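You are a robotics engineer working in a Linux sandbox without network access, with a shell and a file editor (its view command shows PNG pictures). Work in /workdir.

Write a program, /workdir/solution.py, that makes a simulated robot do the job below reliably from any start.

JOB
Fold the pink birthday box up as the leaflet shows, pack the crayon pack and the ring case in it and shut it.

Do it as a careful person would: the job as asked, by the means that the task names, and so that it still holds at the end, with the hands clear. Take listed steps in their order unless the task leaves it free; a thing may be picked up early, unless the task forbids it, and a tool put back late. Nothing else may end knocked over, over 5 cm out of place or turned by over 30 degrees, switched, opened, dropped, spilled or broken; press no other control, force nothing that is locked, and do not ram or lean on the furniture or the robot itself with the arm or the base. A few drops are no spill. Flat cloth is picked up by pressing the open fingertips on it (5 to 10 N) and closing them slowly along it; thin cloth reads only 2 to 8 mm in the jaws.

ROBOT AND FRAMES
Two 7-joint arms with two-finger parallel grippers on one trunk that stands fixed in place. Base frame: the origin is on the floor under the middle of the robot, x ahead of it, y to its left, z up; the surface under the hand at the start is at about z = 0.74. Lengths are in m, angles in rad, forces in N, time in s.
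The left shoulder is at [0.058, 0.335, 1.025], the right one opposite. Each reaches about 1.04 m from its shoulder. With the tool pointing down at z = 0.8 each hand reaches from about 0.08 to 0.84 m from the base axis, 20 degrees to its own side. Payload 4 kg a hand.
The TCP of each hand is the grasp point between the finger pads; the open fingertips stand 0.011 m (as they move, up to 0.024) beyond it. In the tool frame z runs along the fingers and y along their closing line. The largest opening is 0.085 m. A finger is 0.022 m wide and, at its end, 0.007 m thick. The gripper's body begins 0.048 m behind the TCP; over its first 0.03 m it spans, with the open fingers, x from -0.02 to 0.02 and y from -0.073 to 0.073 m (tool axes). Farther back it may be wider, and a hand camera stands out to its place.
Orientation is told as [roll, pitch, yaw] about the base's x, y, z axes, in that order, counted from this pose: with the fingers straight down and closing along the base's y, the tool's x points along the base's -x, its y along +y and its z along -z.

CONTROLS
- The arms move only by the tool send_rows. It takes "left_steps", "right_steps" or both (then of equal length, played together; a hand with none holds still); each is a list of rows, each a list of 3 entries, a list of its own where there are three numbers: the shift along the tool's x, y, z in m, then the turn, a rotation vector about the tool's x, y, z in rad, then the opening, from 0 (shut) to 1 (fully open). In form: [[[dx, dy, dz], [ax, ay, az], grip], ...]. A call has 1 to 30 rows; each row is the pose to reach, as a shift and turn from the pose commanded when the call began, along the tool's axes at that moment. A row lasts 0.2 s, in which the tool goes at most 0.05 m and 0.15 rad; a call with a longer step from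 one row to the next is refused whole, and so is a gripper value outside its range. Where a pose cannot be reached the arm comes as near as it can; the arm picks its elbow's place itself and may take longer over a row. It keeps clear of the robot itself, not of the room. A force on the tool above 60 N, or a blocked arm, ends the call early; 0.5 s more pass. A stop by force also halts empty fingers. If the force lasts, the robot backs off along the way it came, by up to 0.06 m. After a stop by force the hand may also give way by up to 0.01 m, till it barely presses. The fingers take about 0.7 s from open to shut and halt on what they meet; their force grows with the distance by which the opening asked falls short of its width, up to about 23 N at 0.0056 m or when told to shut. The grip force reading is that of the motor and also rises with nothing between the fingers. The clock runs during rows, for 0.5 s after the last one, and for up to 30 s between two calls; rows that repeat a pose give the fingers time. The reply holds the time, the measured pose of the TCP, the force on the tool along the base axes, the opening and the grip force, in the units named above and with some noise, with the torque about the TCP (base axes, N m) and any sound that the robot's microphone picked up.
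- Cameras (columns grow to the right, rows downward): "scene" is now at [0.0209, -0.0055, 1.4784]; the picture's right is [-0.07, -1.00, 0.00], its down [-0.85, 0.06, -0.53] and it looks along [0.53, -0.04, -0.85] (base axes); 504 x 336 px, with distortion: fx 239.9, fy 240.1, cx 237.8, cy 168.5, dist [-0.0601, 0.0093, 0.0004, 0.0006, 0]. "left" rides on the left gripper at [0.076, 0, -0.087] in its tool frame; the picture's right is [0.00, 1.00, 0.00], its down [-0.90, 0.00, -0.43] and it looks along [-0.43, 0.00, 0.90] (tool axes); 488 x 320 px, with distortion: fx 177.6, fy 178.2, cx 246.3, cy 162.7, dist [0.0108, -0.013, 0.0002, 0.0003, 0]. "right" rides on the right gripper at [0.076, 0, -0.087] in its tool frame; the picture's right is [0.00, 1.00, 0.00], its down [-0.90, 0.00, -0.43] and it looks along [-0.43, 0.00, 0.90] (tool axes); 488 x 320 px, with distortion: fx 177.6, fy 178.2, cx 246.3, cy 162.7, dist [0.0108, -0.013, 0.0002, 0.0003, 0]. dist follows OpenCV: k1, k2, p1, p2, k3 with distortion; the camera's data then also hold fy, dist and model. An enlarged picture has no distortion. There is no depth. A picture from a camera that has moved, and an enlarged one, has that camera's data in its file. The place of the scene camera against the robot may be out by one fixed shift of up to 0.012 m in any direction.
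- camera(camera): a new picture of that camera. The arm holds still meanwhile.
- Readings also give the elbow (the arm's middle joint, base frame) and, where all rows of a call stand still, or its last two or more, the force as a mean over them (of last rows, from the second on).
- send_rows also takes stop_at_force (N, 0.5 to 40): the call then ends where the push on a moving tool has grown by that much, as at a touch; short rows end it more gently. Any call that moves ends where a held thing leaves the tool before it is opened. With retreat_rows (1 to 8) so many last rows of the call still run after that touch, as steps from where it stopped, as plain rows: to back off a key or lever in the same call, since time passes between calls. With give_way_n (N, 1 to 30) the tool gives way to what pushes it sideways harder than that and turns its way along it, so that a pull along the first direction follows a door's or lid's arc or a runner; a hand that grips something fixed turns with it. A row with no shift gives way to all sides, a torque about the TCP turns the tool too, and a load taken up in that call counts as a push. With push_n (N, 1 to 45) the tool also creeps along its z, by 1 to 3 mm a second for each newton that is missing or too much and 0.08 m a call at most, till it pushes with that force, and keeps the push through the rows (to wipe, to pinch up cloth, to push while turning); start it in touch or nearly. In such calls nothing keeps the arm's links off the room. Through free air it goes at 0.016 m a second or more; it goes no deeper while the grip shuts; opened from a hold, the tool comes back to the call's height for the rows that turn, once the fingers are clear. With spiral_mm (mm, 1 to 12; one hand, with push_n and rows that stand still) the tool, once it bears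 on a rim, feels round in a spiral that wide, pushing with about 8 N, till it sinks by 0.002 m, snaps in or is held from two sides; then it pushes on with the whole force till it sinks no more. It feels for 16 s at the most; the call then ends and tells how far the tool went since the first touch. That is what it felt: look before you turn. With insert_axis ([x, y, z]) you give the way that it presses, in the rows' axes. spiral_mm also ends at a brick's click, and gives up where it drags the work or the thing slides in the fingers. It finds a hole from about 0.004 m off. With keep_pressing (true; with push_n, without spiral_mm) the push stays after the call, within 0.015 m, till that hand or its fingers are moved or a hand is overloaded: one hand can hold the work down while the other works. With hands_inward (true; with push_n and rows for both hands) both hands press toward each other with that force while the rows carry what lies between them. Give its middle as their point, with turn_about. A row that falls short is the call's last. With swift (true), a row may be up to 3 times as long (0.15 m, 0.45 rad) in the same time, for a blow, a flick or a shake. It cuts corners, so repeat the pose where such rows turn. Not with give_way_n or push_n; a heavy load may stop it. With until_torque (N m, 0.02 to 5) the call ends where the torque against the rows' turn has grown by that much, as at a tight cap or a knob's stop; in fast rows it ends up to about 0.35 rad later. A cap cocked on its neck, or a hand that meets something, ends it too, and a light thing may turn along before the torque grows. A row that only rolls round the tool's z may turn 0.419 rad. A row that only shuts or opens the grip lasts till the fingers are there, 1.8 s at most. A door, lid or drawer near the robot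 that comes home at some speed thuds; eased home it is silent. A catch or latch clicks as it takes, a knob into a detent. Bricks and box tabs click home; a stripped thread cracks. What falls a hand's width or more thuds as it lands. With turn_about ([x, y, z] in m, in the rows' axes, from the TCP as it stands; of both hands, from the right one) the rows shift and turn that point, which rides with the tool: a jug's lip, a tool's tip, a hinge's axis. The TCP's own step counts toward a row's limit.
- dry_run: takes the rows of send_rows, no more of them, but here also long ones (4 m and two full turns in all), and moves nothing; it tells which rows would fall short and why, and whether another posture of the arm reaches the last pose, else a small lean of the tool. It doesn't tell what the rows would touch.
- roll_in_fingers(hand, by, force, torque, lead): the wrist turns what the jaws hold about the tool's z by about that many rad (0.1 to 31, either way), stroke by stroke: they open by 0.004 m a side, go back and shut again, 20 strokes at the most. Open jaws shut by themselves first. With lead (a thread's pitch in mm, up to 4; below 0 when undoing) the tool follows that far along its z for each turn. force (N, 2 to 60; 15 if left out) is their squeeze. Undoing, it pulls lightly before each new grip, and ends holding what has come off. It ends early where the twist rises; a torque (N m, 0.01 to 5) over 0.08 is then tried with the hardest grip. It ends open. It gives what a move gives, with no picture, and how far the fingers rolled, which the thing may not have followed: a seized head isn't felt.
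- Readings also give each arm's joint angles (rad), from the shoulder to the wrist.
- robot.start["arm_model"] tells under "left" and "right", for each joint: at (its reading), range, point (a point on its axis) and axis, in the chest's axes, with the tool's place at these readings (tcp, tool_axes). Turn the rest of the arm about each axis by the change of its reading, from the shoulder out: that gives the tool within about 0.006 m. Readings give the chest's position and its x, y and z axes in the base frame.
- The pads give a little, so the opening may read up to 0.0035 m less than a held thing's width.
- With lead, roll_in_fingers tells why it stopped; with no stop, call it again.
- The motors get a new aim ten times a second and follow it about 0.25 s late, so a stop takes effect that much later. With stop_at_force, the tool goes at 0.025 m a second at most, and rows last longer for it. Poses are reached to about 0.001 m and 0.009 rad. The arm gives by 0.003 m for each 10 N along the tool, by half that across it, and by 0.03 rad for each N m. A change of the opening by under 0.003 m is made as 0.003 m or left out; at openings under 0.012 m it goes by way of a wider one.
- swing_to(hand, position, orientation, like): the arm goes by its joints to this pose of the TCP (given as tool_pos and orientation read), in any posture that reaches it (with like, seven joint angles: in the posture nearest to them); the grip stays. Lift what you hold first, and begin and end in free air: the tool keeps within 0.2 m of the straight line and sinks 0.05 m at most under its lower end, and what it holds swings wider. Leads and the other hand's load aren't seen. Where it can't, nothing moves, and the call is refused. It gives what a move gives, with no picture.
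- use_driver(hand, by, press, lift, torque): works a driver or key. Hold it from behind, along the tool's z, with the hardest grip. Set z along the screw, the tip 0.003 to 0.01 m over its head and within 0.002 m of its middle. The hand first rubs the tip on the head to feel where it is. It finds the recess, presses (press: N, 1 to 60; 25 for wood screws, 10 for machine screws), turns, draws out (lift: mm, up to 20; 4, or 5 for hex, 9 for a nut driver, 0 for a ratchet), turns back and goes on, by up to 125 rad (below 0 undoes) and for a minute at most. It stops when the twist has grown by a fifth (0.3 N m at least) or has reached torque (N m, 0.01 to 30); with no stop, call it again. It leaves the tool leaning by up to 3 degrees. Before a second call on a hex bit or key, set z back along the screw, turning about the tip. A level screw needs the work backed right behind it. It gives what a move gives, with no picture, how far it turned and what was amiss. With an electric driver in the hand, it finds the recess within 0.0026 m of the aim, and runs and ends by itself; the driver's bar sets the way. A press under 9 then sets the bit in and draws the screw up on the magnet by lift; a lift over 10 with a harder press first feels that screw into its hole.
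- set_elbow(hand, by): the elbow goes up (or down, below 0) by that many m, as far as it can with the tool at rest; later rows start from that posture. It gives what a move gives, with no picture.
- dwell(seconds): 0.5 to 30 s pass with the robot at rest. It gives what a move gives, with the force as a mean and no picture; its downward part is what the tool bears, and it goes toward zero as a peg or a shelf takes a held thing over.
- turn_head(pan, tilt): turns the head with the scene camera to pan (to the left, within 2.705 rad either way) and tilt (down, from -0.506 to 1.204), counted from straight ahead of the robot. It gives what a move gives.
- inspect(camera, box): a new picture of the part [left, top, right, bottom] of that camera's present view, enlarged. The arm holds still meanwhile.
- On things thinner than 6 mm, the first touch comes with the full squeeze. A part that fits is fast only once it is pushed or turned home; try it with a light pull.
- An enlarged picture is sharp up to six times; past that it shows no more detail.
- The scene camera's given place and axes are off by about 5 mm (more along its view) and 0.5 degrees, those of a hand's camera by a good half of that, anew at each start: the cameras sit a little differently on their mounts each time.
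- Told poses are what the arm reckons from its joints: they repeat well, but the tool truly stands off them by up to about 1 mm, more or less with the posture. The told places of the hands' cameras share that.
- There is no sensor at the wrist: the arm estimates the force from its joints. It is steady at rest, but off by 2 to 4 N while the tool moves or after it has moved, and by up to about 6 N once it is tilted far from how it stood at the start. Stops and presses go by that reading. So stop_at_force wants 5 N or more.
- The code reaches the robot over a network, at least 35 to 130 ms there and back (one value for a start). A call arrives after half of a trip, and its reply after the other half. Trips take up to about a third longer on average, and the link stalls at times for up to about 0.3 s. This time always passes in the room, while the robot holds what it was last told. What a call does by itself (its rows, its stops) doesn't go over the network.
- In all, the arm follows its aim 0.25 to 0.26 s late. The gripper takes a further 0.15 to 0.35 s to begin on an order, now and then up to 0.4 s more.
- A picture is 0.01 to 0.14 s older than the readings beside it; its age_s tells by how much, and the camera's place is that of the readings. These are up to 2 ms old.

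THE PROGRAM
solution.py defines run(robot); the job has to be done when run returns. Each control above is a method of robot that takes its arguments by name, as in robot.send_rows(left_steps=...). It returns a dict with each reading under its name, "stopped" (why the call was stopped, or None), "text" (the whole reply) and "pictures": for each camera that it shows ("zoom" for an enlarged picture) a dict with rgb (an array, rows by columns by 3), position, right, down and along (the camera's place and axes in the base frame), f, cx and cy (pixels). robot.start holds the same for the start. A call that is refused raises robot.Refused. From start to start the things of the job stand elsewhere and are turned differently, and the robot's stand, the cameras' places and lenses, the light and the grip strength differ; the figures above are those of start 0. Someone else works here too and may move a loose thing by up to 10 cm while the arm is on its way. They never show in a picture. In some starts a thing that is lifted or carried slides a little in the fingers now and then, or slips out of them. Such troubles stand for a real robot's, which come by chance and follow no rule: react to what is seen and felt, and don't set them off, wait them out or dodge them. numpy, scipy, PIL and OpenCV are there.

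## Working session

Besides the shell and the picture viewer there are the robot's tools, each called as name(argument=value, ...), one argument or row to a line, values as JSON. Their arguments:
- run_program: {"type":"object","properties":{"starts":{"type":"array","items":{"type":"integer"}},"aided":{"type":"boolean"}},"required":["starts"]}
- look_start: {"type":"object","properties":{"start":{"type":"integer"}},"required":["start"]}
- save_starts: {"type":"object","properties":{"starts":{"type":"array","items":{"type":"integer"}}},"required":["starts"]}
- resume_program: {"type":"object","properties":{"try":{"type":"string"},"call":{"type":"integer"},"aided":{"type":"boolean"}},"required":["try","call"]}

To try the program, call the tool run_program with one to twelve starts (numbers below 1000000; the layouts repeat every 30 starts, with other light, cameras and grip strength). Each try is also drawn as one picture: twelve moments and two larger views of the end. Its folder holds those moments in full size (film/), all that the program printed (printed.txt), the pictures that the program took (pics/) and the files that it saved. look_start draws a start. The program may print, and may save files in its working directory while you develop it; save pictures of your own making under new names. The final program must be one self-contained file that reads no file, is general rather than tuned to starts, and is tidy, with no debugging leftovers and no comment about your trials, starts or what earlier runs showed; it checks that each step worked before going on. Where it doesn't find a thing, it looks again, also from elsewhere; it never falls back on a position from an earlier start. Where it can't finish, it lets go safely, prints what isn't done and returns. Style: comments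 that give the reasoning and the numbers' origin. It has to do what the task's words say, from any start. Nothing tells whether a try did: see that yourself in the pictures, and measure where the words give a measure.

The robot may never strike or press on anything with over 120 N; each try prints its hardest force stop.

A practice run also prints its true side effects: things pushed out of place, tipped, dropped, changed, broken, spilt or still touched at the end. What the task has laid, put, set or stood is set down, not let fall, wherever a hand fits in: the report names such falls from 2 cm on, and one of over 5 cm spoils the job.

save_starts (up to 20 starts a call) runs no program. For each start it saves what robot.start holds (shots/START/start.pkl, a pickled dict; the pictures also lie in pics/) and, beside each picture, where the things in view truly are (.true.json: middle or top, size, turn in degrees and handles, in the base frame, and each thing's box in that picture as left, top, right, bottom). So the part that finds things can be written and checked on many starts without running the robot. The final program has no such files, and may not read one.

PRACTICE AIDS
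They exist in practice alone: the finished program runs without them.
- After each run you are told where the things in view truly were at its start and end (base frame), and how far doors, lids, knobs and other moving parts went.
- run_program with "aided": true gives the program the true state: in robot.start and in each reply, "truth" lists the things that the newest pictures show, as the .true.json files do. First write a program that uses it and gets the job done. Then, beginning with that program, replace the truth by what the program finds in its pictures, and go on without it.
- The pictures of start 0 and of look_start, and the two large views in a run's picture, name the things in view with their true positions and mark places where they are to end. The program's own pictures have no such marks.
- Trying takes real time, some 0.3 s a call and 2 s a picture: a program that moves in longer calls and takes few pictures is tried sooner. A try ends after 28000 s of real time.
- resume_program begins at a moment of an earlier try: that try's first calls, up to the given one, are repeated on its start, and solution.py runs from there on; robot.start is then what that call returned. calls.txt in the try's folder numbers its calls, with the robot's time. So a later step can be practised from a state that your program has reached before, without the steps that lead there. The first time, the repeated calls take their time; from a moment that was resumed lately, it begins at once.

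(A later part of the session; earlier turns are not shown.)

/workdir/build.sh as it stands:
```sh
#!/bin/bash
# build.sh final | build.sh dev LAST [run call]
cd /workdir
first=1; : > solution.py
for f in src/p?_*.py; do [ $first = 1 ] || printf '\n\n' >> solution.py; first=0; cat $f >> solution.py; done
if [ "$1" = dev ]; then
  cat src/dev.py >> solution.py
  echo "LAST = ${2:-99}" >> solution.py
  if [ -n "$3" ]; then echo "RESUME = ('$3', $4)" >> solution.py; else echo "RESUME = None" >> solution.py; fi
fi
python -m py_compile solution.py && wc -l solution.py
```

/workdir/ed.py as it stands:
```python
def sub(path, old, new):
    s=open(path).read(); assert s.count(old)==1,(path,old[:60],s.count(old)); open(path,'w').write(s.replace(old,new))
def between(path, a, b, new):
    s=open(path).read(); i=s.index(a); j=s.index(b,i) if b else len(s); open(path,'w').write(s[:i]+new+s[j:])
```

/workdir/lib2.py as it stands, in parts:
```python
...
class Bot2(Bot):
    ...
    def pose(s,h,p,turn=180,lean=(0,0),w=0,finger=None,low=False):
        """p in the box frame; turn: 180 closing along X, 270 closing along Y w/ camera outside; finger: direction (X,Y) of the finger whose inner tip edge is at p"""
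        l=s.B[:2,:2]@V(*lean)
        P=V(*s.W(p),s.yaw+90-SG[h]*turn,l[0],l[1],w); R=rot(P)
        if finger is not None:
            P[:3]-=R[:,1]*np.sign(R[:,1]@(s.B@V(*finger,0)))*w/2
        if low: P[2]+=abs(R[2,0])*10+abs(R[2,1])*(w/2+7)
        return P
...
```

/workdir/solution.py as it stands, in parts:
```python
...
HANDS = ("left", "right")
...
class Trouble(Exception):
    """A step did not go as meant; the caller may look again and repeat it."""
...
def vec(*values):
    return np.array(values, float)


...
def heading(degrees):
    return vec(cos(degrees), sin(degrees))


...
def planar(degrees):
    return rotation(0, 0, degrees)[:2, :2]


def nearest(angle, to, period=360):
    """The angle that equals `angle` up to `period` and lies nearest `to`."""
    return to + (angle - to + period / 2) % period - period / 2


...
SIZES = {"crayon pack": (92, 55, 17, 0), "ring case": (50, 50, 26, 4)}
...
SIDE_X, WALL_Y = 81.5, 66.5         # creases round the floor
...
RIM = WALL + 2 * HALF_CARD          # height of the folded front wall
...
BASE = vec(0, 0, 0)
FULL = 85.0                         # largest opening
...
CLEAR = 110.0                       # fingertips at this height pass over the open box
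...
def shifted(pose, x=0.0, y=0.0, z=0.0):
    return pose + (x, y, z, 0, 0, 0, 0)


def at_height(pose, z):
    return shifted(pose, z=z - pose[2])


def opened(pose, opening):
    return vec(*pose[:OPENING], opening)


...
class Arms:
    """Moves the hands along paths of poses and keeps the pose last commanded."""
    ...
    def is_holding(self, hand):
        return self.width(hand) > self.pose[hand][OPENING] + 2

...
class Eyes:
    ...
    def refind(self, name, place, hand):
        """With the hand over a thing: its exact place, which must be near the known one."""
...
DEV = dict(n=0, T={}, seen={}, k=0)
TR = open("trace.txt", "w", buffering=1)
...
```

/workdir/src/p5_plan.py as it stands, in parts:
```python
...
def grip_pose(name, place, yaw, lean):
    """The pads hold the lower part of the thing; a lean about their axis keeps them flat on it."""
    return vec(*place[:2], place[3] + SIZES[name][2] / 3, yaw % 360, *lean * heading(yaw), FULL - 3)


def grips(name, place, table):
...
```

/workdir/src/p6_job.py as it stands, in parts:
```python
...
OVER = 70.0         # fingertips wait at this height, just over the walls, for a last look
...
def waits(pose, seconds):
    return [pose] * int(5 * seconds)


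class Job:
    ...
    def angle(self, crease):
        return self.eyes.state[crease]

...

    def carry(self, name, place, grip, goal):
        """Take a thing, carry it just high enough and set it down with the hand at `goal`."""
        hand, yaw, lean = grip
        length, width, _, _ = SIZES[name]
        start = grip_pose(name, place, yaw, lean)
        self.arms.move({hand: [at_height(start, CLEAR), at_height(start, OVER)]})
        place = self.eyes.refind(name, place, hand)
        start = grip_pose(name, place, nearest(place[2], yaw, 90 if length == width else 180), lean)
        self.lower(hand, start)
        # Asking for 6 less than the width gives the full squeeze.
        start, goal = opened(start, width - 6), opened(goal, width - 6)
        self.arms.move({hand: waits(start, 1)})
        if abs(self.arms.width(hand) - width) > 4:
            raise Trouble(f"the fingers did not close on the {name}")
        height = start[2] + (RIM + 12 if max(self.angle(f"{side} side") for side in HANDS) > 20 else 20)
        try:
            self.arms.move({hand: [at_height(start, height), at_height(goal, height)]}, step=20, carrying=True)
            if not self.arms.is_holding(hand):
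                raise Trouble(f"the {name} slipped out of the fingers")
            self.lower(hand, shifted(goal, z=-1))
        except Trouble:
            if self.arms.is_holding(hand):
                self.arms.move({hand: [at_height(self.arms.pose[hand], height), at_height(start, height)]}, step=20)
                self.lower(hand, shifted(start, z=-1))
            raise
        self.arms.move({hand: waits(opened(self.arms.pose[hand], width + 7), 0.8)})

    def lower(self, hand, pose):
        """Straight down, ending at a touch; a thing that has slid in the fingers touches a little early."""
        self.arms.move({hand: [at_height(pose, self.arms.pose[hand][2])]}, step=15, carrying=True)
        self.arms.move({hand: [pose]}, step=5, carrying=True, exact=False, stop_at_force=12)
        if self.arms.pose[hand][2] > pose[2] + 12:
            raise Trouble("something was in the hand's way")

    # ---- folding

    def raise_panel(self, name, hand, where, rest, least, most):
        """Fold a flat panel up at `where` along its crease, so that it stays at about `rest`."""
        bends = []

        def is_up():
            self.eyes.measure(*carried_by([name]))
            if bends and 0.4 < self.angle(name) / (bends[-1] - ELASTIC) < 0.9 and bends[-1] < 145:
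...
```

```bash
cd /workdir; cat src/p2_vision.py
```

```text
# ---------------------------------------------------------------------- seeing

PINK = 0.33     # ln(R/G) of the pink card less that of the table, whatever the light


class View:
    """One picture: its camera, and its colours as ratios against the table's."""

    def __init__(self, picture, camera, tint=None):
        self.camera = camera
        self.rgb = np.asarray(picture["rgb"])
        self.centre = np.array(picture["position"], float) * 1000
        self.axes = np.array([picture[key] for key in ("right", "down", "along")], float)
        self.focal = vec(picture["f"], picture.get("fy") or picture["f"])
        self.middle = vec(picture["cx"], picture["cy"])
        self.dist = picture.get("dist")
        smooth = cv2.GaussianBlur(self.rgb.astype(np.float32), (0, 0), 0.7)
        self.logs = np.log(smooth + 4)
        ratios = self.logs[..., [0, 2]] - self.logs[..., [1]]
        self.tint = self.table_tint(ratios) if tint is None else tint
        self.red, self.blue = np.moveaxis(ratios - self.tint, 2, 0)
        # Where red is clipped, the card is known by its blue, a fifth as strong.
        clipped = np.clip((smooth[..., 0] - 243) / 8, 0, 1) * (smooth[..., 1] < 243)
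        red = np.maximum(self.red, np.minimum(5 * self.blue, PINK) * clipped)
        # Brown and yellow are red too, but short of blue.
        self.pink = np.clip((red + 2 * np.minimum(self.blue, 0)) / PINK, 0, 1.6).astype(np.float32)

    def table_tint(self, ratios):
        """The table is the least red of the large things before the robot."""
        spots = np.mgrid[300:700:10, -200:350:10, TABLE:TABLE + 1].reshape(3, -1).T
        values = sample(ratios, self.project(spots, {}), np.nan)
        values = values[np.isfinite(values[:, 0])]
        if len(values) < 50:
            values = ratios.reshape(-1, 2)
        return np.median(values[values[:, 0] <= np.median(values[:, 0])], axis=0).astype(np.float32)

    def placed(self, state):
        """The camera's true place and axes; `state` holds how far it sits off the told ones."""
        error = [state.get((self.camera, i), 0.0) for i in range(6)]
        return self.centre + error[:3] @ self.axes, rotation(*error[3:]) @ self.axes

    def project(self, points, state):
        eye, axes = self.placed(state)
        seen = (np.asarray(points) - eye) @ axes.T
        flat = seen[..., :2] / np.maximum(seen[..., 2:], 1.0)
        if self.dist is not None:
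            k1, k2, p1, p2, k3 = self.dist
            x, y = flat[..., 0], flat[..., 1]
            r2 = np.minimum(x * x + y * y, 3.0)     # the lens model holds only within the picture
            gain = 1 + r2 * (k1 + r2 * (k2 + r2 * k3))
            flat = np.stack([x * gain + 2 * p1 * x * y + p2 * (r2 + 2 * x * x),
                             y * gain + 2 * p2 * x * y + p1 * (r2 + 2 * y * y)], -1)
        return flat * self.focal + self.middle

    def unproject(self, pixels, z, state):
        """Where the rays through these pixels meet the level z."""
        flat = (np.asarray(pixels, float).reshape(-1, 1, 2) - self.middle) / self.focal
        if self.dist is not None:
            flat = cv2.undistortPoints(flat, np.eye(3), np.array(self.dist, float))
        eye, axes = self.placed(state)
        rays = np.c_[flat[:, 0], np.ones(len(flat))] @ axes
        return eye + rays * (z - eye[2]) / np.minimum(rays[:, 2:], -1e-3)

    def scale(self, point, state):
        """Pixels to the mm at a point."""
        eye, axes = self.placed(state)
        return self.focal[0] / max((point - eye) @ axes[2], 50.0)

    def from_above(self, image, state, fill=0.0):
        """An image of this view redrawn on the map of the table."""
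        spots = np.dstack([MAP_SPOTS, np.full(MAP_SPOTS.shape[:2], TABLE)])
        pixels = self.project(spots, state)
        blur = 0.4 * CELL * self.scale(vec(450, 0, TABLE), state)
        return sample(cv2.GaussianBlur(image, (0, 0), blur), pixels, fill)


def sample(image, pixels, fill=0.0):
    pixels = np.asarray(pixels, np.float32)
    grid = pixels if pixels.ndim == 3 else pixels[None]
    values = cv2.remap(image.astype(np.float32), grid[..., 0], grid[..., 1], cv2.INTER_LINEAR,
                       borderMode=cv2.BORDER_CONSTANT, borderValue=(fill,) * 4)
    return values if pixels.ndim == 3 else values[0]


# A map of all that the arms can reach: rows run along the base's x, columns along its y.
CELL = 4.0
MAP_CORNER = vec(0, -640)
MAP_SPOTS = MAP_CORNER + CELL * np.moveaxis(np.mgrid[0:280, 0:320], 0, 2)


def map_of(polygons):
    """The map's cells under the convex hull of each polygon."""
    cells = np.zeros(MAP_SPOTS.shape[:2], np.uint8)
    for polygon in polygons:
        corners = np.round((np.asarray(polygon)[:, :2] - MAP_CORNER)[:, ::-1] / CELL * 16).astype(np.int32)
        cv2.fillConvexPoly(cells, cv2.convexHull(corners), 1, shift=4)
    return cells > 0


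def cell_at(point):
    cell = np.round((np.asarray(point)[:2] - MAP_CORNER) / CELL).astype(int)
    return tuple(np.clip(cell, 0, np.array(MAP_SPOTS.shape[:2]) - 1))


def distance_to(cells):
    return CELL * cv2.distanceTransform((~cells).astype(np.uint8), cv2.DIST_L2, 5)


def card_model():
    """The panels as prisms to cast rays at, and points every 5 mm along their edges."""
    planes = np.tile(vec(0, 0, 1, HALF_CARD), (len(PANELS), 9, 1))   # normal and offset
    planes[:, 1, 2] = -1
    is_pink = np.ones(planes.shape[:2], bool)
    owners, points, tangents = [], [], []
    for k, (name, (_, _, outline)) in enumerate(PANELS.items()):
        creases = [child[:2] for parent, _, child in PANELS.values() if parent == name] + [outline[:2]]
        for i, (a, b) in enumerate(zip(outline, np.roll(outline, -1, axis=0))):
            length = np.linalg.norm(b - a)
            along = (b - a) / length
            out = vec(along[1], -along[0])
            out *= np.sign(out @ (a - outline.mean(axis=0)))
            planes[k, 2 + i] = *out, 0, out @ a
            # A crease is pink all round; a cut edge shows the grey of the flutes.
            is_pink[k, 2 + i] = any(np.abs((ends - a) @ out).max() < 0.1 for ends in creases)
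            for t in np.arange(length % 5 / 2 + 2.5, length - 2, 5):
                for face in (-HALF_CARD, HALF_CARD):
                    owners.append(k)
                    points.append([*(a + t * along), face])
                    tangents.append([*along, 0])
    return planes, is_pink, np.array(owners), np.array(points), np.array(tangents)


PLANES, PLANE_IS_PINK, OWNERS, EDGE_POINTS, EDGE_TANGENTS = card_model()


def panel_numbers(names):
    return [k for k, name in enumerate(PANELS) if name in names]


def edge_points(state, chosen):
    axes, origins = panel_frames(state)
    owners = OWNERS[chosen]
    return (np.einsum("nij,nj->ni", axes[owners], EDGE_POINTS[chosen]) + origins[owners],
            np.einsum("nij,nj->ni", axes[owners], EDGE_TANGENTS[chosen]))


def cast(eye, rays, state, present):
    """How far each ray runs till it meets one of the panels `present`, and if it meets pink."""
    axes, origins = panel_frames(state)
    reach, pink = np.full(len(rays), np.inf), np.zeros(len(rays), bool)
    for k in panel_numbers(present):
        normals = PLANES[k, :, :3] @ axes[k].T
        slope = rays @ normals.T + 1e-9
        meets = (PLANES[k, :, 3] - normals @ (eye - origins[k])) / slope
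        entries = np.where(slope < 0, meets, -np.inf)
        entry = entries.max(axis=1)
        hit = (entry < np.where(slope > 0, meets, np.inf).min(axis=1)) & (entry < reach) & (entry > 0)
        reach[hit] = entry[hit]
        pink[hit] = PLANE_IS_PINK[k, entries[hit].argmax(axis=1)]
    return reach, pink


def expected_edges(view, state, present, wanted):
    """Edge points of the panels `wanted` that should show as a border of pink in the view.

    Gives their numbers, their pixels and the unit normals that point out of the pink.
    """
    chosen = np.flatnonzero(np.isin(OWNERS, panel_numbers(wanted)))
    points, tangents = edge_points(state, chosen)
    eye, _ = view.placed(state)
    reach = np.linalg.norm(points - eye, axis=1)
    aside = np.cross(tangents, points - eye)
    aside /= np.linalg.norm(aside, axis=1, keepdims=True) + 1e-9
    # Rays pass this far to either side: a thinner line would be lost in the blur.
    gap = max(0.9, 1.2 / view.scale(points.mean(axis=0), state))
    (far_a, pink_a), (far_b, pink_b) = (
        cast(eye, (points + s * gap * aside - eye) / reach[:, None], state, present) for s in (1, -1))
    in_sight = np.minimum(far_a, far_b) > reach - 12
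    # Of the two rims of a cut edge only the one at the border counts.
    (_, near_a), (_, near_b) = (
        cast(eye, (points + s * 0.2 * aside - eye) / reach[:, None], state, present) for s in (1, -1))
    pixels = view.project(points, state)
    inside = ((pixels > 3) & (pixels < vec(*view.pink.shape[::-1]) - 4)).all(axis=1)
    keep = (pink_a != pink_b) & (near_a == pink_a) & (near_b == pink_b) & in_sight & inside
    along = view.project(points + tangents, state) - pixels
    normals = along[:, ::-1] * (1, -1) / (np.linalg.norm(along, axis=1, keepdims=True) + 1e-9)
    outward = view.project(points + aside * np.where(pink_a, -1, 1)[:, None], state) - pixels
    normals *= np.sign((normals * outward).sum(axis=1))[:, None]
    return chosen[keep], pixels[keep], normals[keep]


def measure_edges(view, pixels, normals, span):
    """Offset and height of the steepest fall of pink within `span` pixels along each normal."""
    if not len(pixels):
        return np.zeros(0), np.zeros(0)
    steps = np.arange(-np.ceil(span) - 2, np.ceil(span) + 2.1, 0.5)
    profile = sample(view.pink, pixels[:, None] + steps[None, :, None] * normals[:, None], np.nan)
    fall = np.nan_to_num(profile[:, :-6] - profile[:, 6:])
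    steps = steps[3:-3]
    best = (fall * (1 - 0.3 * (steps / steps[-1]) ** 2))[:, 1:-1].argmax(axis=1) + 1
    before, peak, after = (fall[np.arange(len(fall)), best + i] for i in (-1, 0, 1))
    vertex = np.clip((after - before) / (2 * np.maximum(2 * peak - before - after, 1e-3)), -1, 1)
    return steps[best] + 0.5 * vertex, peak


def fit_box(views, state, spreads, spans, present=PANELS):
    """Fit the entries of `state` named in `spreads` to the borders of pink in the views.

    `spreads` tells how far each entry may be off; `spans` (mm) how far to seek in each round.
    Gives the new state and, for each view, the share of the expected borders that were found.
    """
    names = list(spreads)
    prior = np.array([state.get(name, 0.0) for name in names])
    stiffness = np.array([spreads[name] ** -2.0 for name in names])
    state = {**state, **dict(zip(names, prior))}
    for span in spans:
        matrix = np.diag(stiffness)
        pull = stiffness * (prior - [state[name] for name in names])
        shares = []
        for view in views:
            chosen, pixels, normals = expected_edges(view, state, present, present)
            scale = view.scale(vec(state["x"], state["y"], TABLE), state)
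            offsets, heights = measure_edges(view, pixels, normals, max(span * scale, 1.5))
            misses = offsets / scale
            shares.append(((heights > 0.2) & (np.abs(misses) < max(1.5, 1 / scale))).sum() / (len(chosen) + 5))
            # Neighbouring points share their errors, so each counts as known to 1.5 mm only.
            weights = np.clip(heights / 0.3 - 0.5, 0, 1) / (1 + (3 * misses / span) ** 2) / 1.5 ** 2
            slopes = np.zeros((len(chosen), len(names)))
            for i, name in enumerate(names):
                nudged = {**state, name: state[name] + 0.01}
                moved = view.project(edge_points(nudged, chosen)[0], nudged) - pixels
                slopes[:, i] = (moved * normals).sum(axis=1) / scale / 0.01
            matrix += slopes.T @ (slopes * weights[:, None])
            pull += slopes.T @ (weights * misses)
        for name, change in zip(names, np.linalg.solve(matrix, pull)):
            state[name] += change
    return state, shares


def support(view, state, present, wanted):
    """How well the panels `wanted` agree with the view.

    Each expected border that is there counts for, each missing one a little against. So does
    the pink that the silhouette covers, with 30 mm2 of it worth half a border point.
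    """
    _, pixels, normals = expected_edges(view, state, present, wanted)
    offsets, heights = measure_edges(view, pixels, normals, 1.5)
    silhouette = np.zeros(view.pink.shape, np.uint8)
    for name, corners in zip(PANELS, panel_corners(state)):
        if name in present:
            cv2.fillConvexPoly(silhouette, np.round(16 * view.project(corners, state)).astype(np.int32), 1, shift=4)
    cover = (np.minimum(view.pink[silhouette > 0], 1) - 0.5).sum() / view.scale(corners[0], state) ** 2
    return (np.clip(heights / 0.4, 0, 1) * np.exp(-(offsets / 2.5) ** 2) - 0.3).sum() + cover / 30


def locate_box(view, state, yaws):
    """The pose at which the box's silhouette best covers the pink on the map."""
    seen = np.minimum(view.from_above(view.pink, state, 0.4), 1) - 0.5
    eye, _ = view.placed(state)
    best = -np.inf
    for yaw in yaws:
        shadows = [eye + (corners - eye) * (TABLE - eye[2]) / (corners[:, 2:] - eye[2])
                   for corners in panel_corners({**state, "yaw": yaw})]
        inside = map_of(shadows)
        pattern = 2 * inside - (distance_to(inside) < 25).astype(np.float32)
        top, left = (where.min() for where in np.nonzero(pattern))
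        pattern = pattern[pattern.any(axis=1)][:, pattern.any(axis=0)].astype(np.float32)
        _, score, _, (column, row) = cv2.minMaxLoc(cv2.matchTemplate(seen, pattern, cv2.TM_CCORR))
        if score > best:
            best = score
            found = {"x": state["x"] + CELL * (row - top), "y": state["y"] + CELL * (column - left), "yaw": yaw}
    return {**state, **found}


POSE_SPREADS = {"x": 30.0, "y": 30.0, "yaw": 10.0}


def posed(state, frame):
    return {**state, **dict(zip(POSE_SPREADS, frame))}


def fit_creases(view, state, creases, outcomes):
    """Fit the box's pose by its other panels, try each of `creases` at every angle, then fit all.

    `outcomes` are likely sets of angles. Gives the new state and the share of its borders that show.
    """
    moved = carried_by(creases)
    present = [name for name in PANELS if name not in moved]
    state, _ = fit_box([view], state, POSE_SPREADS, (10, 6, 4), present)
    scanned = [name for name in PANELS if name in creases]

    def scan(state, name, present):
        angles = np.arange(-36.0 if "ear" in name else 0.0, 130, 3)
        return max(({**state, name: angle} for angle in angles),
                   key=lambda trial: support(view, trial, present, carried_by([name]) & set(present)))

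    # One guess builds the panels up from the floor; the others start from the likely outcomes.
    guesses = [state] + [{**state, **outcome} for outcome in outcomes]
    for name in PANELS:
        if name in moved:
            present.append(name)
        if name in creases:
            guesses[0] = scan(guesses[0], name, present)
    for name in scanned:
        guesses = [scan(guess, name, PANELS) for guess in guesses]
    state = max(guesses, key=lambda guess: support(view, guess, PANELS, moved)) if moved else state
    state, (share,) = fit_box([view], state, {**POSE_SPREADS, **dict.fromkeys(scanned, 3.0)}, (4, 3, 2))
    return state, share


def new_pink(before, now, state):
    """The area (mm2) near the box that is pink in a view and was not in an earlier one."""
    is_lit = now.logs[..., 0] > np.median(now.logs[..., 0]) - 0.7    # black has no sure colour
    is_new = (now.pink > 0.7) & (cv2.dilate(before.pink, np.ones((3, 3))) < 0.35) & is_lit
    near = distance_to(map_of(panel_corners(state))) < 50
    return now.from_above(is_new.astype(np.float32), state)[near].sum() * CELL ** 2


def calibrate(views, state):
    """Find how each camera sits on its mount, with the flat blank as the target.

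    A hand camera's error turns with its hand, so views from two opposite headings fix
    the blank in the arms' frame; the blank in turn fixes the scene camera.
    Gives the new state, or None if no hand camera saw the blank from both headings.
    """
    def is_enough(good):
        cameras = [view.camera for view in good]
        return "scene" in cameras and max(cameras.count(hand) for hand in HANDS) == 2

    guesses = {}
    for view in views:
        guess = locate_box(view, state, state["yaw"] + np.arange(-4, 5, 2))
        guess, (share,) = fit_box([view], guess, {**POSE_SPREADS, (view.camera, 2): 10}, (10, 8, 6, 4, 4))
        if share > 0.25 and np.hypot(guess["x"] - state["x"], guess["y"] - state["y"]) < 40:
            guesses[view] = vec(guess["x"], guess["y"], guess["yaw"])
    if not is_enough(guesses):
        return None
    pose = np.mean([guess for view, guess in guesses.items() if view.camera != "scene"], axis=0)
    state, spreads = posed(state, pose), dict(POSE_SPREADS)
    for view, guess in guesses.items():
        # The told errors: some 5 + 12 mm and 0.5 degrees for the scene camera, less for a hand's.
        errors = [20, 20, 20, 1, 1, 1] if view.camera == "scene" else [3, 3, 6, 0.35, 0.35, 0.35]
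        spreads.update({(view.camera, i): error for i, error in enumerate(errors)})
        if view.camera == "scene":
            state.update({("scene", i): shift for i, shift in enumerate(view.axes[:, :2] @ (pose - guess)[:2])})
    state, shares = fit_box(list(guesses), state, spreads, (10, 8, 5, 4, 3, 2, 2))
    return state if is_enough(view for view, share in zip(guesses, shares) if share > 0.3) else None


def thing_corners(name, place):
    """Corners of a thing that lies flat; `place` is its x, y, yaw and the height that it lies on."""
    length, width, height, radius = SIZES[name]
    outline = [(sx * (length / 2 - radius) + radius * cos(a), sy * (width / 2 - radius) + radius * sin(a))
               for sx, sy, first in ((1, 1, 0), (-1, 1, 90), (-1, -1, 180), (1, -1, 270))
               for a in (first, first + 45, first + 90)]
    outline = outline @ planar(place[2]).T + place[:2]
    return np.array([[*corner, TABLE + place[3] + z] for corner in outline for z in (0, height)])


def find_thing(view, name, state, base=0.0):
    """The place of a thing and the misfit (mm) of its outline, or None.

    The pack is yellow and the case dark red; each patch of that colour and of about
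    the right size is compared with the silhouette that the thing would have there.
    """
    length, width, height, _ = SIZES[name]
    if name == "crayon pack":
        masks = [(view.blue < level) & (view.red > 0) for level in (-0.3, -0.5)]
    else:   # the inside of the box is deep red too, hence the second level
        masks = [(view.red > level) & (view.blue < 0.35) & (view.blue > -0.35) for level in (0.5, 0.72)]
    ways = heading(np.arange(0, 360, 15))
    size = 2 * int(2 * view.scale(vec(450, 0, TABLE), state)) + 1
    best = None
    for mask in masks:
        mask = cv2.medianBlur(mask.astype(np.uint8), size)
        mask = cv2.morphologyEx(mask, cv2.MORPH_CLOSE, np.ones((size + 2, size + 2), np.uint8))
        for contour in cv2.findContours(mask, cv2.RETR_EXTERNAL, cv2.CHAIN_APPROX_SIMPLE)[0]:
            hull = cv2.convexHull(contour)[:, 0]
            flat = view.unproject(hull, TABLE + base + height / 2, state)[:, :2].astype(np.float32)
            if not 0.5 < cv2.contourArea(flat) / (length * width) < 2.2:
                continue
            middle, sides, yaw = cv2.minAreaRect(flat)
            scale = view.scale(vec(*middle, TABLE), state)
            seen = (hull @ ways).max(axis=0) + 0.5

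            def misfit(guess):
                pixels = view.project(thing_corners(name, vec(*guess[:3], base)), state)
                return np.append(((pixels @ ways).max(axis=0) - seen) / scale + guess[3], 2 * guess[3])

            yaw += 90 * (sides[0] < sides[1])
            fit = min((least_squares(misfit, [*middle, yaw + turn, 0], loss="soft_l1") for turn in (-15, 15)),
                      key=lambda fit: fit.cost)
            error = np.abs(fit.fun).mean()
            if best is None or error < best[1]:
                best = vec(*fit.x[:3], base), error
    return best


def table_map(view, state, covered):
    """The map's cells that are bare table or lie under the things in `covered`.

    The floor has much the table's colour, so the table is the even surface that
    spreads from round those things without crossing an edge.
    """
    logs = cv2.GaussianBlur(view.from_above(view.logs, state, np.nan), (0, 0), 0.7)
    slope = np.hypot(*np.gradient(logs, axis=(0, 1))).max(axis=2)
    colour = np.hypot(view.from_above(view.red, state), view.from_above(view.blue, state))
    away = distance_to(covered)
    grain = np.nanmedian(slope[(away > 30) & (away < 80)])
    uneven = ~((slope < max(0.01, 2.5 * grain)) & (colour < 0.08))
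    # Specks of grain are no edges.
    _, labels, sizes, _ = cv2.connectedComponentsWithStats(uneven.astype(np.uint8))
    uneven &= sizes[labels, cv2.CC_STAT_AREA] > 12
    _, labels = cv2.connectedComponents((distance_to(uneven) > 8).astype(np.uint8))
    touching = np.bincount(labels[away < 40], minlength=labels.max() + 1)
    touching[0] = 0
    table = (distance_to(touching[labels] > 0.1 * touching.max()) <= 12) | covered
    # Shadows leave gaps round the things.
    table |= (away < 50) & (distance_to(distance_to(table) > 30) > 30)
    return cut_at_table_edges(table, covered)


def cut_at_table_edges(table, covered):
    """The table is a rectangle: its edges run on straight where the floor makes them fade."""
    border = table & (distance_to(~table) < 1.5 * CELL)
    inward = np.dstack(np.gradient(cv2.GaussianBlur(table.astype(np.float32), (0, 0), 2)))[border]
    facing = np.degrees(np.arctan2(-inward[:, 1], -inward[:, 0]))
    spots, things = MAP_SPOTS[border], MAP_SPOTS[covered]

    def stretches(angle):
        """Offset and length of the straight borders that face this way, beyond the things."""
        offsets = np.sort(spots[np.abs(nearest(facing - angle, 0)) < 15] @ heading(angle))
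        offsets = offsets[offsets > np.percentile(things @ heading(angle), 95)]
        return offsets + 2 * CELL, CELL * (np.searchsorted(offsets, offsets + 2 * CELL) - np.arange(len(offsets)))

    front = max(np.arange(120, 240, 0.5), key=lambda angle: stretches(angle)[1].max(initial=0))
    for angle in (front - 90, front, front + 90):
        offsets, lengths = stretches(angle)
        edge = offsets[lengths > max(120, 0.5 * lengths.max(initial=0))].min(initial=np.inf)
        table = table & (MAP_SPOTS @ heading(angle) <= edge)
    return table
```

```bash
cd /workdir; python - <<'E'
from ed import sub, between
p='src/p6_job.py'
between(p,'''    def carry(self''','''    # ---- folding''','''    def carry(self, name, place, grip, goal):
        """Take a thing, carry it just high enough and set it down with the hand at `goal`."""
        hand, yaw, lean = grip
        length, width, _, _ = SIZES[name]
        start = grip_pose(name, place, yaw, lean)
        self.arms.move({hand: [at_height(start, CLEAR), at_height(start, OVER)]})
        place = self.eyes.refind(name, place, hand)
        start = grip_pose(name, place, nearest(place[2], yaw, 90 if length == width else 180), lean)
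        self.arms.move({hand: [at_height(start, OVER)]}, step=15)
        self.lower(hand, start)
        # Asking for 6 less than the width gives the full squeeze.
        start, goal = opened(start, width - 6), opened(goal, width - 6)
        self.arms.move({hand: waits(start, 1)})
        if abs(self.arms.width(hand) - width) > 4:
            raise Trouble(f"the fingers did not close on the {name}")
        height = start[2] + (RIM + 12 if max(self.angle(f"{side} side") for side in HANDS) > 20 else 20)
        try:
            self.arms.move({hand: [at_height(start, height), at_height(goal, height)]}, step=20, carrying=True)
            if not self.arms.is_holding(hand):
                raise Trouble(f"the {name} slipped out of the fingers")
            self.lower(hand, shifted(goal, z=-1))
        except Trouble:
            if self.arms.is_holding(hand):
                self.arms.move({hand: [at_height(self.arms.pose[hand], height), at_height(start, height)]}, step=20)
                self.lower(hand, shifted(start, z=-1))
            raise
        self.arms.move({hand: waits(opened(self.arms.pose[hand], width + 7), 0.8)})

    def lower(self, hand, pose):
        """Down till a touch; a thing that has slid in the fingers touches a little early."""
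        self.arms.move({hand: [pose]}, step=5, carrying=True, exact=False, stop_at_force=12)
        if self.arms.pose[hand][2] > pose[2] + 12:
            raise Trouble("something was in the hand's way")

''')
sub('src/p5_plan.py','''    """The pads hold the lower part of the thing; a lean about their axis keeps them flat on it."""
    return vec(*place[:2], place[3] + SIZES[name][2] / 3, yaw % 360, *lean * heading(yaw), FULL - 3)''','''    """The pads hold the lower part of the thing; a lean about their axis keeps them flat on it."""
    _, width, height, _ = SIZES[name]
    opening = width + 14 if place[3] else FULL - 3      # on the card, walls are near
    return vec(*place[:2], place[3] + height / 3, yaw % 360, *lean * heading(yaw), opening)''')
E
cat > src/drop.py <<'E'
_move = Arms.move
def move(self, paths, frame=BASE, step=35.0, turn=7.5, carrying=False, exact=True, **o):
    if carrying and exact and DROPS and DEV["job"].angle("front wall") > 80:
        (hand, (a, b)), = paths.items(); fr = DEV["job"].eyes.frame
        d = DROPS.pop(0)
        if d is not None:
            def depth(p):
                q = (p[:2] - fr[:2]) @ planar(fr[2]); return min(SIDE_X - abs(q[0]), WALL_Y - abs(q[1]))
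            p = min((a + (b - a) * t for t in np.linspace(0, 1, 200)), key=lambda p: abs(depth(p) - d))
            _move(self, {hand: [a, p]}, step=20, carrying=True)
            _move(self, {hand: waits(opened(p, p[6] + 14), 1.6)})
            print("DROP", DEV["n"], "depth", round(depth(p)), end=" "); print("DROP", file=TR)
            raise Trouble("drop")
    return _move(self, paths, frame, step, turn, carrying, exact, **o)
Arms.move = move
E
grep -n -A1 "== 1[012]" runs/061_start116/trace.txt | cut -c1-80; ./build.sh dev 12 061_start116 $(awk '/== 10/{getline; print $1-1}' runs/061_start116/trace.txt); cat src/drop.py >> solution.py; echo "DROPS=[-12]" >> solution.py; tail -30 solution.py | grep RESUME
```

```text
299:== 10 packing the crayon pack
300-231 0 camera 
--
325:== 11 packing the ring case
326-249 0 camera 
--
351:== 12 shutting the lid
352-267 0 camera 
1716 solution.py
RESUME = ('061_start116', 230)
```

```bash
cd /workdir; ./build.sh dev 11 061_start116 230; cat src/drop.py >> solution.py; echo "DROPS=[-45,-12]" >> solution.py
```

```text
1716 solution.py
```

resume_program(
  try="061_start116",
  call=230,
  aided=true,
)

```text
start 116: the program ran to its end; ended at 748 s after 188 calls; force stops 0; side effects: crayon pack was let fall 3 cm into its place; picture: runs/065_start116/film.png
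truly, at the start (base frame, m): pink birthday box middle [0.537, 0.014, 0.742], turned -95.0 degrees; crayon pack middle [0.508, -0.294, 0.748], turned 164.0 degrees; pink birthday box inside top [0.538, 0.013, 0.743], turned -95.0 degrees; ring case middle [0.579, 0.247, 0.753], turned 128.0 degrees; pink birthday box right side middle [0.527, -0.093, 0.742], turned to -0.0 degrees (shut 90.0, open 0.0); pink birthday box right front ear middle [0.435, -0.085, 0.742], turned to -0.0 degrees (shut 90.0, open 0.0); pink birthday box right back ear middle [0.619, -0.101, 0.742], turned to -0.0 degrees (shut 90.0, open 0.0); pink birthday box left front ear middle [0.454, 0.128, 0.742], turned to -0.0 degrees (shut 90.0, open 0.0); pink birthday box left side middle [0.546, 0.12, 0.742], turned to -0.0 degrees (shut 90.0, open 0.0); pink birthday box left back ear middle [0.638, 0.112, 0.742], turned to -0.0 degrees (shut 90.0, open 0.0); pink birthday box right lid wing middle [0.71, -0.098, 0.742], turned to -0.0 degrees (shut 90.0, open 0.0); pink birthday box front wall middle [0.445, 0.022, 0.742], turned to -0.1 degrees (shut 90.0, open 0.0); pink birthday box wall top middle [0.416, 0.024, 0.742], turned to -0.0 degrees (shut 90.0, open 0.0); pink birthday box back wall middle [0.629, 0.005, 0.742], turned to -0.0 degrees (shut 90.0, open 0.0); pink birthday box inner wall middle [0.388, 0.027, 0.742], turned to 0.0 degrees (shut 90.0, open 0.0); pink birthday box lid middle [0.715, -0.002, 0.742], turned to 0.1 degrees (shut 90.0, open 0.0)
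truly, at the end (base frame, m): pink birthday box middle [0.433, 0.014, 0.742], turned -119.0 degrees; crayon pack middle [0.446, -0.11, 0.768], turned 167.0 degrees; pink birthday box inside top [0.435, 0.014, 0.743], turned -119.0 degrees; ring case middle [0.579, 0.247, 0.753], turned 128.0 degrees; pink birthday box right lid wing middle [0.558, -0.138, 0.76], turned to 97.8 degrees (shut 90.0, open 0.0); pink birthday box left side middle [0.473, 0.086, 0.767], turned to 88.8 degrees (shut 90.0, open 0.0); pink birthday box right side middle [0.394, -0.058, 0.767], turned to 88.8 degrees (shut 90.0, open 0.0); pink birthday box right back ear middle [0.466, -0.064, 0.768], turned to 84.9 degrees (shut 90.0, open 0.0); pink birthday box wall top middle [0.378, 0.045, 0.793], turned to 79.4 degrees (shut 90.0, open 0.0); pink birthday box front wall middle [0.375, 0.046, 0.767], turned to 89.5 degrees (shut 90.0, open 0.0); pink birthday box inner wall middle [0.381, 0.043, 0.769], turned to 99.7 degrees (shut 90.0, open 0.0); pink birthday box left back ear middle [0.518, 0.03, 0.768], turned to 82.3 degrees (shut 90.0, open 0.0); screen frame middle [0.75, 0.445, 0.748], turned -10.0 degrees; pink birthday box lid middle [0.591, -0.071, 0.742], turned to -0.1 degrees (shut 90.0, open 0.0); pink birthday box back wall middle [0.514, -0.03, 0.742], turned to 0.1 degrees (shut 90.0, open 0.0); pink birthday box lid flap middle [0.656, -0.107, 0.758], turned to 51.6 degrees (shut 90.0, open 0.0)
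truly, parts that move: pink birthday box right side turns from 90 (shut) to 0 (open) degrees: -0 at the start, -0 to 150.9 on the way, 88.8 at the end; pink birthday box right front ear turns from 90 (shut) to 0 (open) degrees: -0 at the start, -44 to 147 on the way, 89.6 at the end; pink birthday box right back ear turns from 90 (shut) to 0 (open) degrees: -0 at the start, -44 to 145.9 on the way, 84.9 at the end; pink birthday box left front ear turns from 90 (shut) to 0 (open) degrees: -0 at the start, -32.6 to 148.7 on the way, 89.6 at the end; pink birthday box left side turns from 90 (shut) to 0 (open) degrees: -0 at the start, -0 to 148.1 on the way, 88.8 at the end; pink birthday box left back ear turns from 90 (shut) to 0 (open) degrees: -0 at the start, -32.5 to 146.6 on the way, 82.3 at the end; pink birthday box right lid wing turns from 90 (shut) to 0 (open) degrees: -0 at the start, -0 to 170.6 on the way, 97.8 at the end; pink birthday box front wall turns from 90 (shut) to 0 (open) degrees: -0.1 at the start, -3 to 90.6 on the way, 89.5 at the end
DROP 242 depth -45 Trying again: drop.
DROP 255 depth -12 Trying again: drop.
  ! 286 right hand out of reach: row 8 (row 8: joint 4 at its end (1 is at the shoulder); short by 0.03 m and 0.035 ra
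Trying again: a pose was out of reach.
Trying again: the crayon pack is not where it was.
Trying again: the crayon pack is not where it was.
Trying again: the crayon pack is not where it was.
FAILED 231 packing the crayon pack GiveUp('the crayon pack is not where it was')
k0.52
```

```bash
cd /workdir; grep -v -E "camera$|camera $|inspect|dwell" runs/065_start116/trace.txt | cut -c1-200 | sed -n 1,75p
```

```text
231 0 camera b@[ 433.   14.  742. -119.    0.] cp@[ 508. -294.  748.  164.    0.] rc@[579. 247. 753. 128.   0.] lfe=90 rw=98 ls=89 rs=89 rbe=85 wt=79 fw=90 iw=100 lbe=82 
== 10 packing the crayon pack
    fit share 0.93  err [ 2.4 -0.1  0.4] 
    thing scene crayon pack (array([ 513., -293.,  166.,    0.]), np.float64(1.0)) err [5.  1.1 1.7]
    thing scene crayon pack (array([ 513., -293.,  166.,    0.]), np.float64(1.0)) err [5.  1.1 1.7]
236 451  r [232. 215.  58.] F[0. 0. 0.] w82.0 f=52 lw=99 rfe=90 
    thing right crayon pack (array([ 509., -293.,  164.,    0.]), np.float64(0.6)) err [1.5 1.2 0.3]
238 452  r [234. 212.  70.] F[ 0.  0. -1.] w82.0 
239 456  r [234. 212.   6.] F[-0. -0.  0.] w82.0 
240 458  r [233. 212.  14.] F[ 1. -0. -2.] w54.8 cp@[ 509. -292.  750.  164.    0.] 
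241 461  r [127. 106.  72.] F[ 2.  0. -2.] w54.8 cp@[ 467. -148.  817.  158.    0.] 
242 463  r [127. 105.  70.] F[ 1. -0. -1.] w63.3 cp@[ 467. -148.  748.  158.    0.] 
DROP
243 464  l [-295. -202.  149.] F[-1. -1. -1.] w0.0 r [127. 105. 110.] F[ 0.  0. -1.] w63.3 
244 466  l [-295. -201.  149.] F[-2. -2. -1.] w0.0 r [354. 152. 156.] F[-0. -1.  0.] w0.0 
    fit share 0.94  err [ 2.4 -0.2  0.4] 
    thing scene crayon pack (array([ 471., -147.,  159.,    0.]), np.float64(1.0)) err [3.8 0.8 0.6]
    thing scene crayon pack (array([ 471., -147.,  158.,    0.]), np.float64(1.1)) err [4.  0.8 0.5]
249 469  r [124. 108.  58.] F[2. 0. 1.] w82.4 
    thing right crayon pack (array([ 468., -148.,  159.,    0.]), np.float64(1.0)) err [ 1.5 -0.1  0.8]
251 470  r [126. 106.  70.] F[ 0.  1. -1.] w82.4 
252 474  r [127. 106.   6.] F[2. 1. 1.] w82.4 
253 476  r [126. 107.  15.] F[ 1. -0. -3.] w55.2 cp@[ 467. -148.  750.  158.    0.] 
254 478  r [94. 73. 72.] F[ 2.  0. -0.] w55.2 cp@[ 454. -103.  816.  155.    0.] 
255 480  r [93. 73. 69.] F[ 1. -0.  1.] w63.3 cp@[ 446. -110.  768.  167.   60.] 
DROP
256 481  l [-295. -201.  149.] F[-2. -2.  0.] w0.0 r [ 93.  73. 110.] F[ 0.  0. -1.] w63.3 
257 483  l [-295. -202.  149.] F[-2. -1.  1.] w0.0 r [354. 152. 156.] F[-1. -1.  1.] w0.0 
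    fit share 0.86  err [2.4 0.2 0.4] 
    thing scene crayon pack (array([737., 844.,  24.,   0.]), np.float64(5.3)) err [290.6 954.1  37. ]
261 486  l [-158.  -35.  180.] F[-1. -0. -0.] w0.0 
264 493  l [-158.  -35.  179.] F[-4. -0. -2.] w0.0 
267 495  l [-158.  -35.  179.] F[-4. -0. -2.] w0.0 r [354. 153. 150.] F[-0.  0. -1.] w0.0 
268 498  l [-296. -202.  149.] F[-2.  0. -0.] w0.0 r [354. 153. 150.] F[ 0.  0. -1.] w0.0 
    thing left crayon pack (array([-360.,  -55.,   38.,    0.]), np.float64(5.0)) err [-805.8   55.2   51. ]
    thing left crayon pack None
269 501  r [140. 126. 180.] F[ 2. -0. -2.] w0.0 
272 508  r [140. 127. 180.] F[ 2. -1. -2.] w0.0 
275 510  l [-295. -201.  149.] F[-2.  1.  0.] w0.0 r [140. 127. 180.] F[ 2. -1. -2.] w0.0 
276 513  l [-295. -201.  149.] F[-2.  1.  0.] w0.0 r [354. 152. 151.] F[-0. -1. -0.] w0.0 
    thing right crayon pack (array([ 443., -107.,  162.,    0.]), np.float64(4.7)) err [-3.   2.7 -4.6]
    thing right crayon pack (array([447., -98., 166.,   0.]), np.float64(1.7)) err [ 0.9 12.3 -0.9]
    thing scene crayon pack (array([ 461., -109.,  172.,    0.]), np.float64(5.5)) err [15.4  0.6  5. ]
278 516  l [-157.  -36.  179.] F[-0. -1. -1.] w0.0 
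281 523  l [-158.  -35.  179.] F[-1. -2.  0.] w0.0 
284 525  l [-158.  -35.  179.] F[-1. -2.  0.] w0.0 r [354. 152. 150.] F[ 0. -1.  0.] w0.0 
285 529  l [-295. -201.  149.] F[-1.  1.  1.] w0.0 r [354. 152. 150.] F[ 0. -0.  0.] w0.0 
    thing left crayon pack (array([-331.,  -37.,   43.,    0.]), np.float64(3.3)) err [-776.7   72.6   56.1]
286 531  r [370. -74. 139.] F[ 0.  1. -0.] w26.0 {'right hand out of reach, approached as far as the arm can': 'row 8 (row 8: joint 4 at its end (1 is at the shoulder); short by 0.03 m and 0.035 rad)'
287 534  r [370. -74. 137.] F[1. 0. 0.] w46.0 
288 535  l [-295. -201.  149.] F[-1. -0. -0.] w0.0 r [370. -74. 140.] F[ 1. -0.  0.] w46.0 
289 537  l [-296. -202.  150.] F[-2.  1.  1.] w0.0 r [354. 153. 152.] F[ 0. -1. -1.] w0.0 
290 542 swing_to right[-2.41, -0.55, -1.85, 2.01, -0.61, 1.06, 0.85]->[-0.87, 0.44, -1.0, 2.01, 0.46, 0.94, -0.36] 
    fit share 0.86  err [2.4 0.2 0.4] 
    thing scene crayon pack (array([ 461., -109.,  172.,    0.]), np.float64(5.5)) err [15.4  0.6  5. ]
294 545  l [-158.  -36.  180.] F[-0.  0.  1.] w0.0 
297 551  l [-158.  -35.  181.] F[-1.  0.  1.] w0.0 
300 553  l [-158.  -36.  180.] F[-1. -0.  1.] w0.0 r [354. 153. 150.] F[2. 1. 1.] w0.0 
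301 557  l [-296. -201.  150.] F[-1. -0.  2.] w0.0 r [354. 153. 150.] F[ 2. -1.  0.] w0.0 
    thing left crayon pack (array([-343.,  -42.,   41.,    0.]), np.float64(4.3)) err [-789.1   68.2   54.2]
    thing left crayon pack None
302 560  r [140. 127. 180.] F[ 3.  1. -1.] w0.0 
305 566  r [140. 127. 180.] F[ 0.  1. -1.] w0.0 
308 568  l [-295. -201.  150.] F[ 0. -1.  2.] w0.0 r [141. 127. 180.] F[ 0.  1. -1.] w0.0 
309 572  l [-295. -201.  150.] F[-0. -1.  2.] w0.0 r [354. 153. 150.] F[-0.  0. -1.] w0.0 
    thing right crayon pack (array([ 442., -108.,  163.,    0.]), np.float64(4.6)) err [-3.7  2.1 -4. ]
    thing right crayon pack (array([447., -97., 166.,   0.]), np.float64(1.8)) err [ 1.  12.6 -1.3]
    thing scene crayon pack (array([ 461., -109.,  172.,    0.]), np.float64(5.5)) err [15.4  0.6  5. ]
311 575  l [-158.  -36.  181.] F[ 0. -1. -2.] w0.0 
314 582  l [-159.  -36.  181.] F[-3. -2.  0.] w0.0 
317 584  l [-158.  -36.  181.] F[-3. -1.  0.] w0.0 r [354. 153. 150.] F[-0.  1. -2.] w0.0 
318 587  l [-296. -202.  151.] F[-2. -1.  0.] w0.0 r [354. 153. 150.] F[-0. -1. -2.] w0.0 
    thing left crayon pack (array([-350.,  -48.,   40.,    0.]), np.float64(4.3)) err [-795.7   61.8   53.3]
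    thing left crayon pack None
319 590  r [141. 127. 179.] F[ 1. -0. -0.] w0.0 
```

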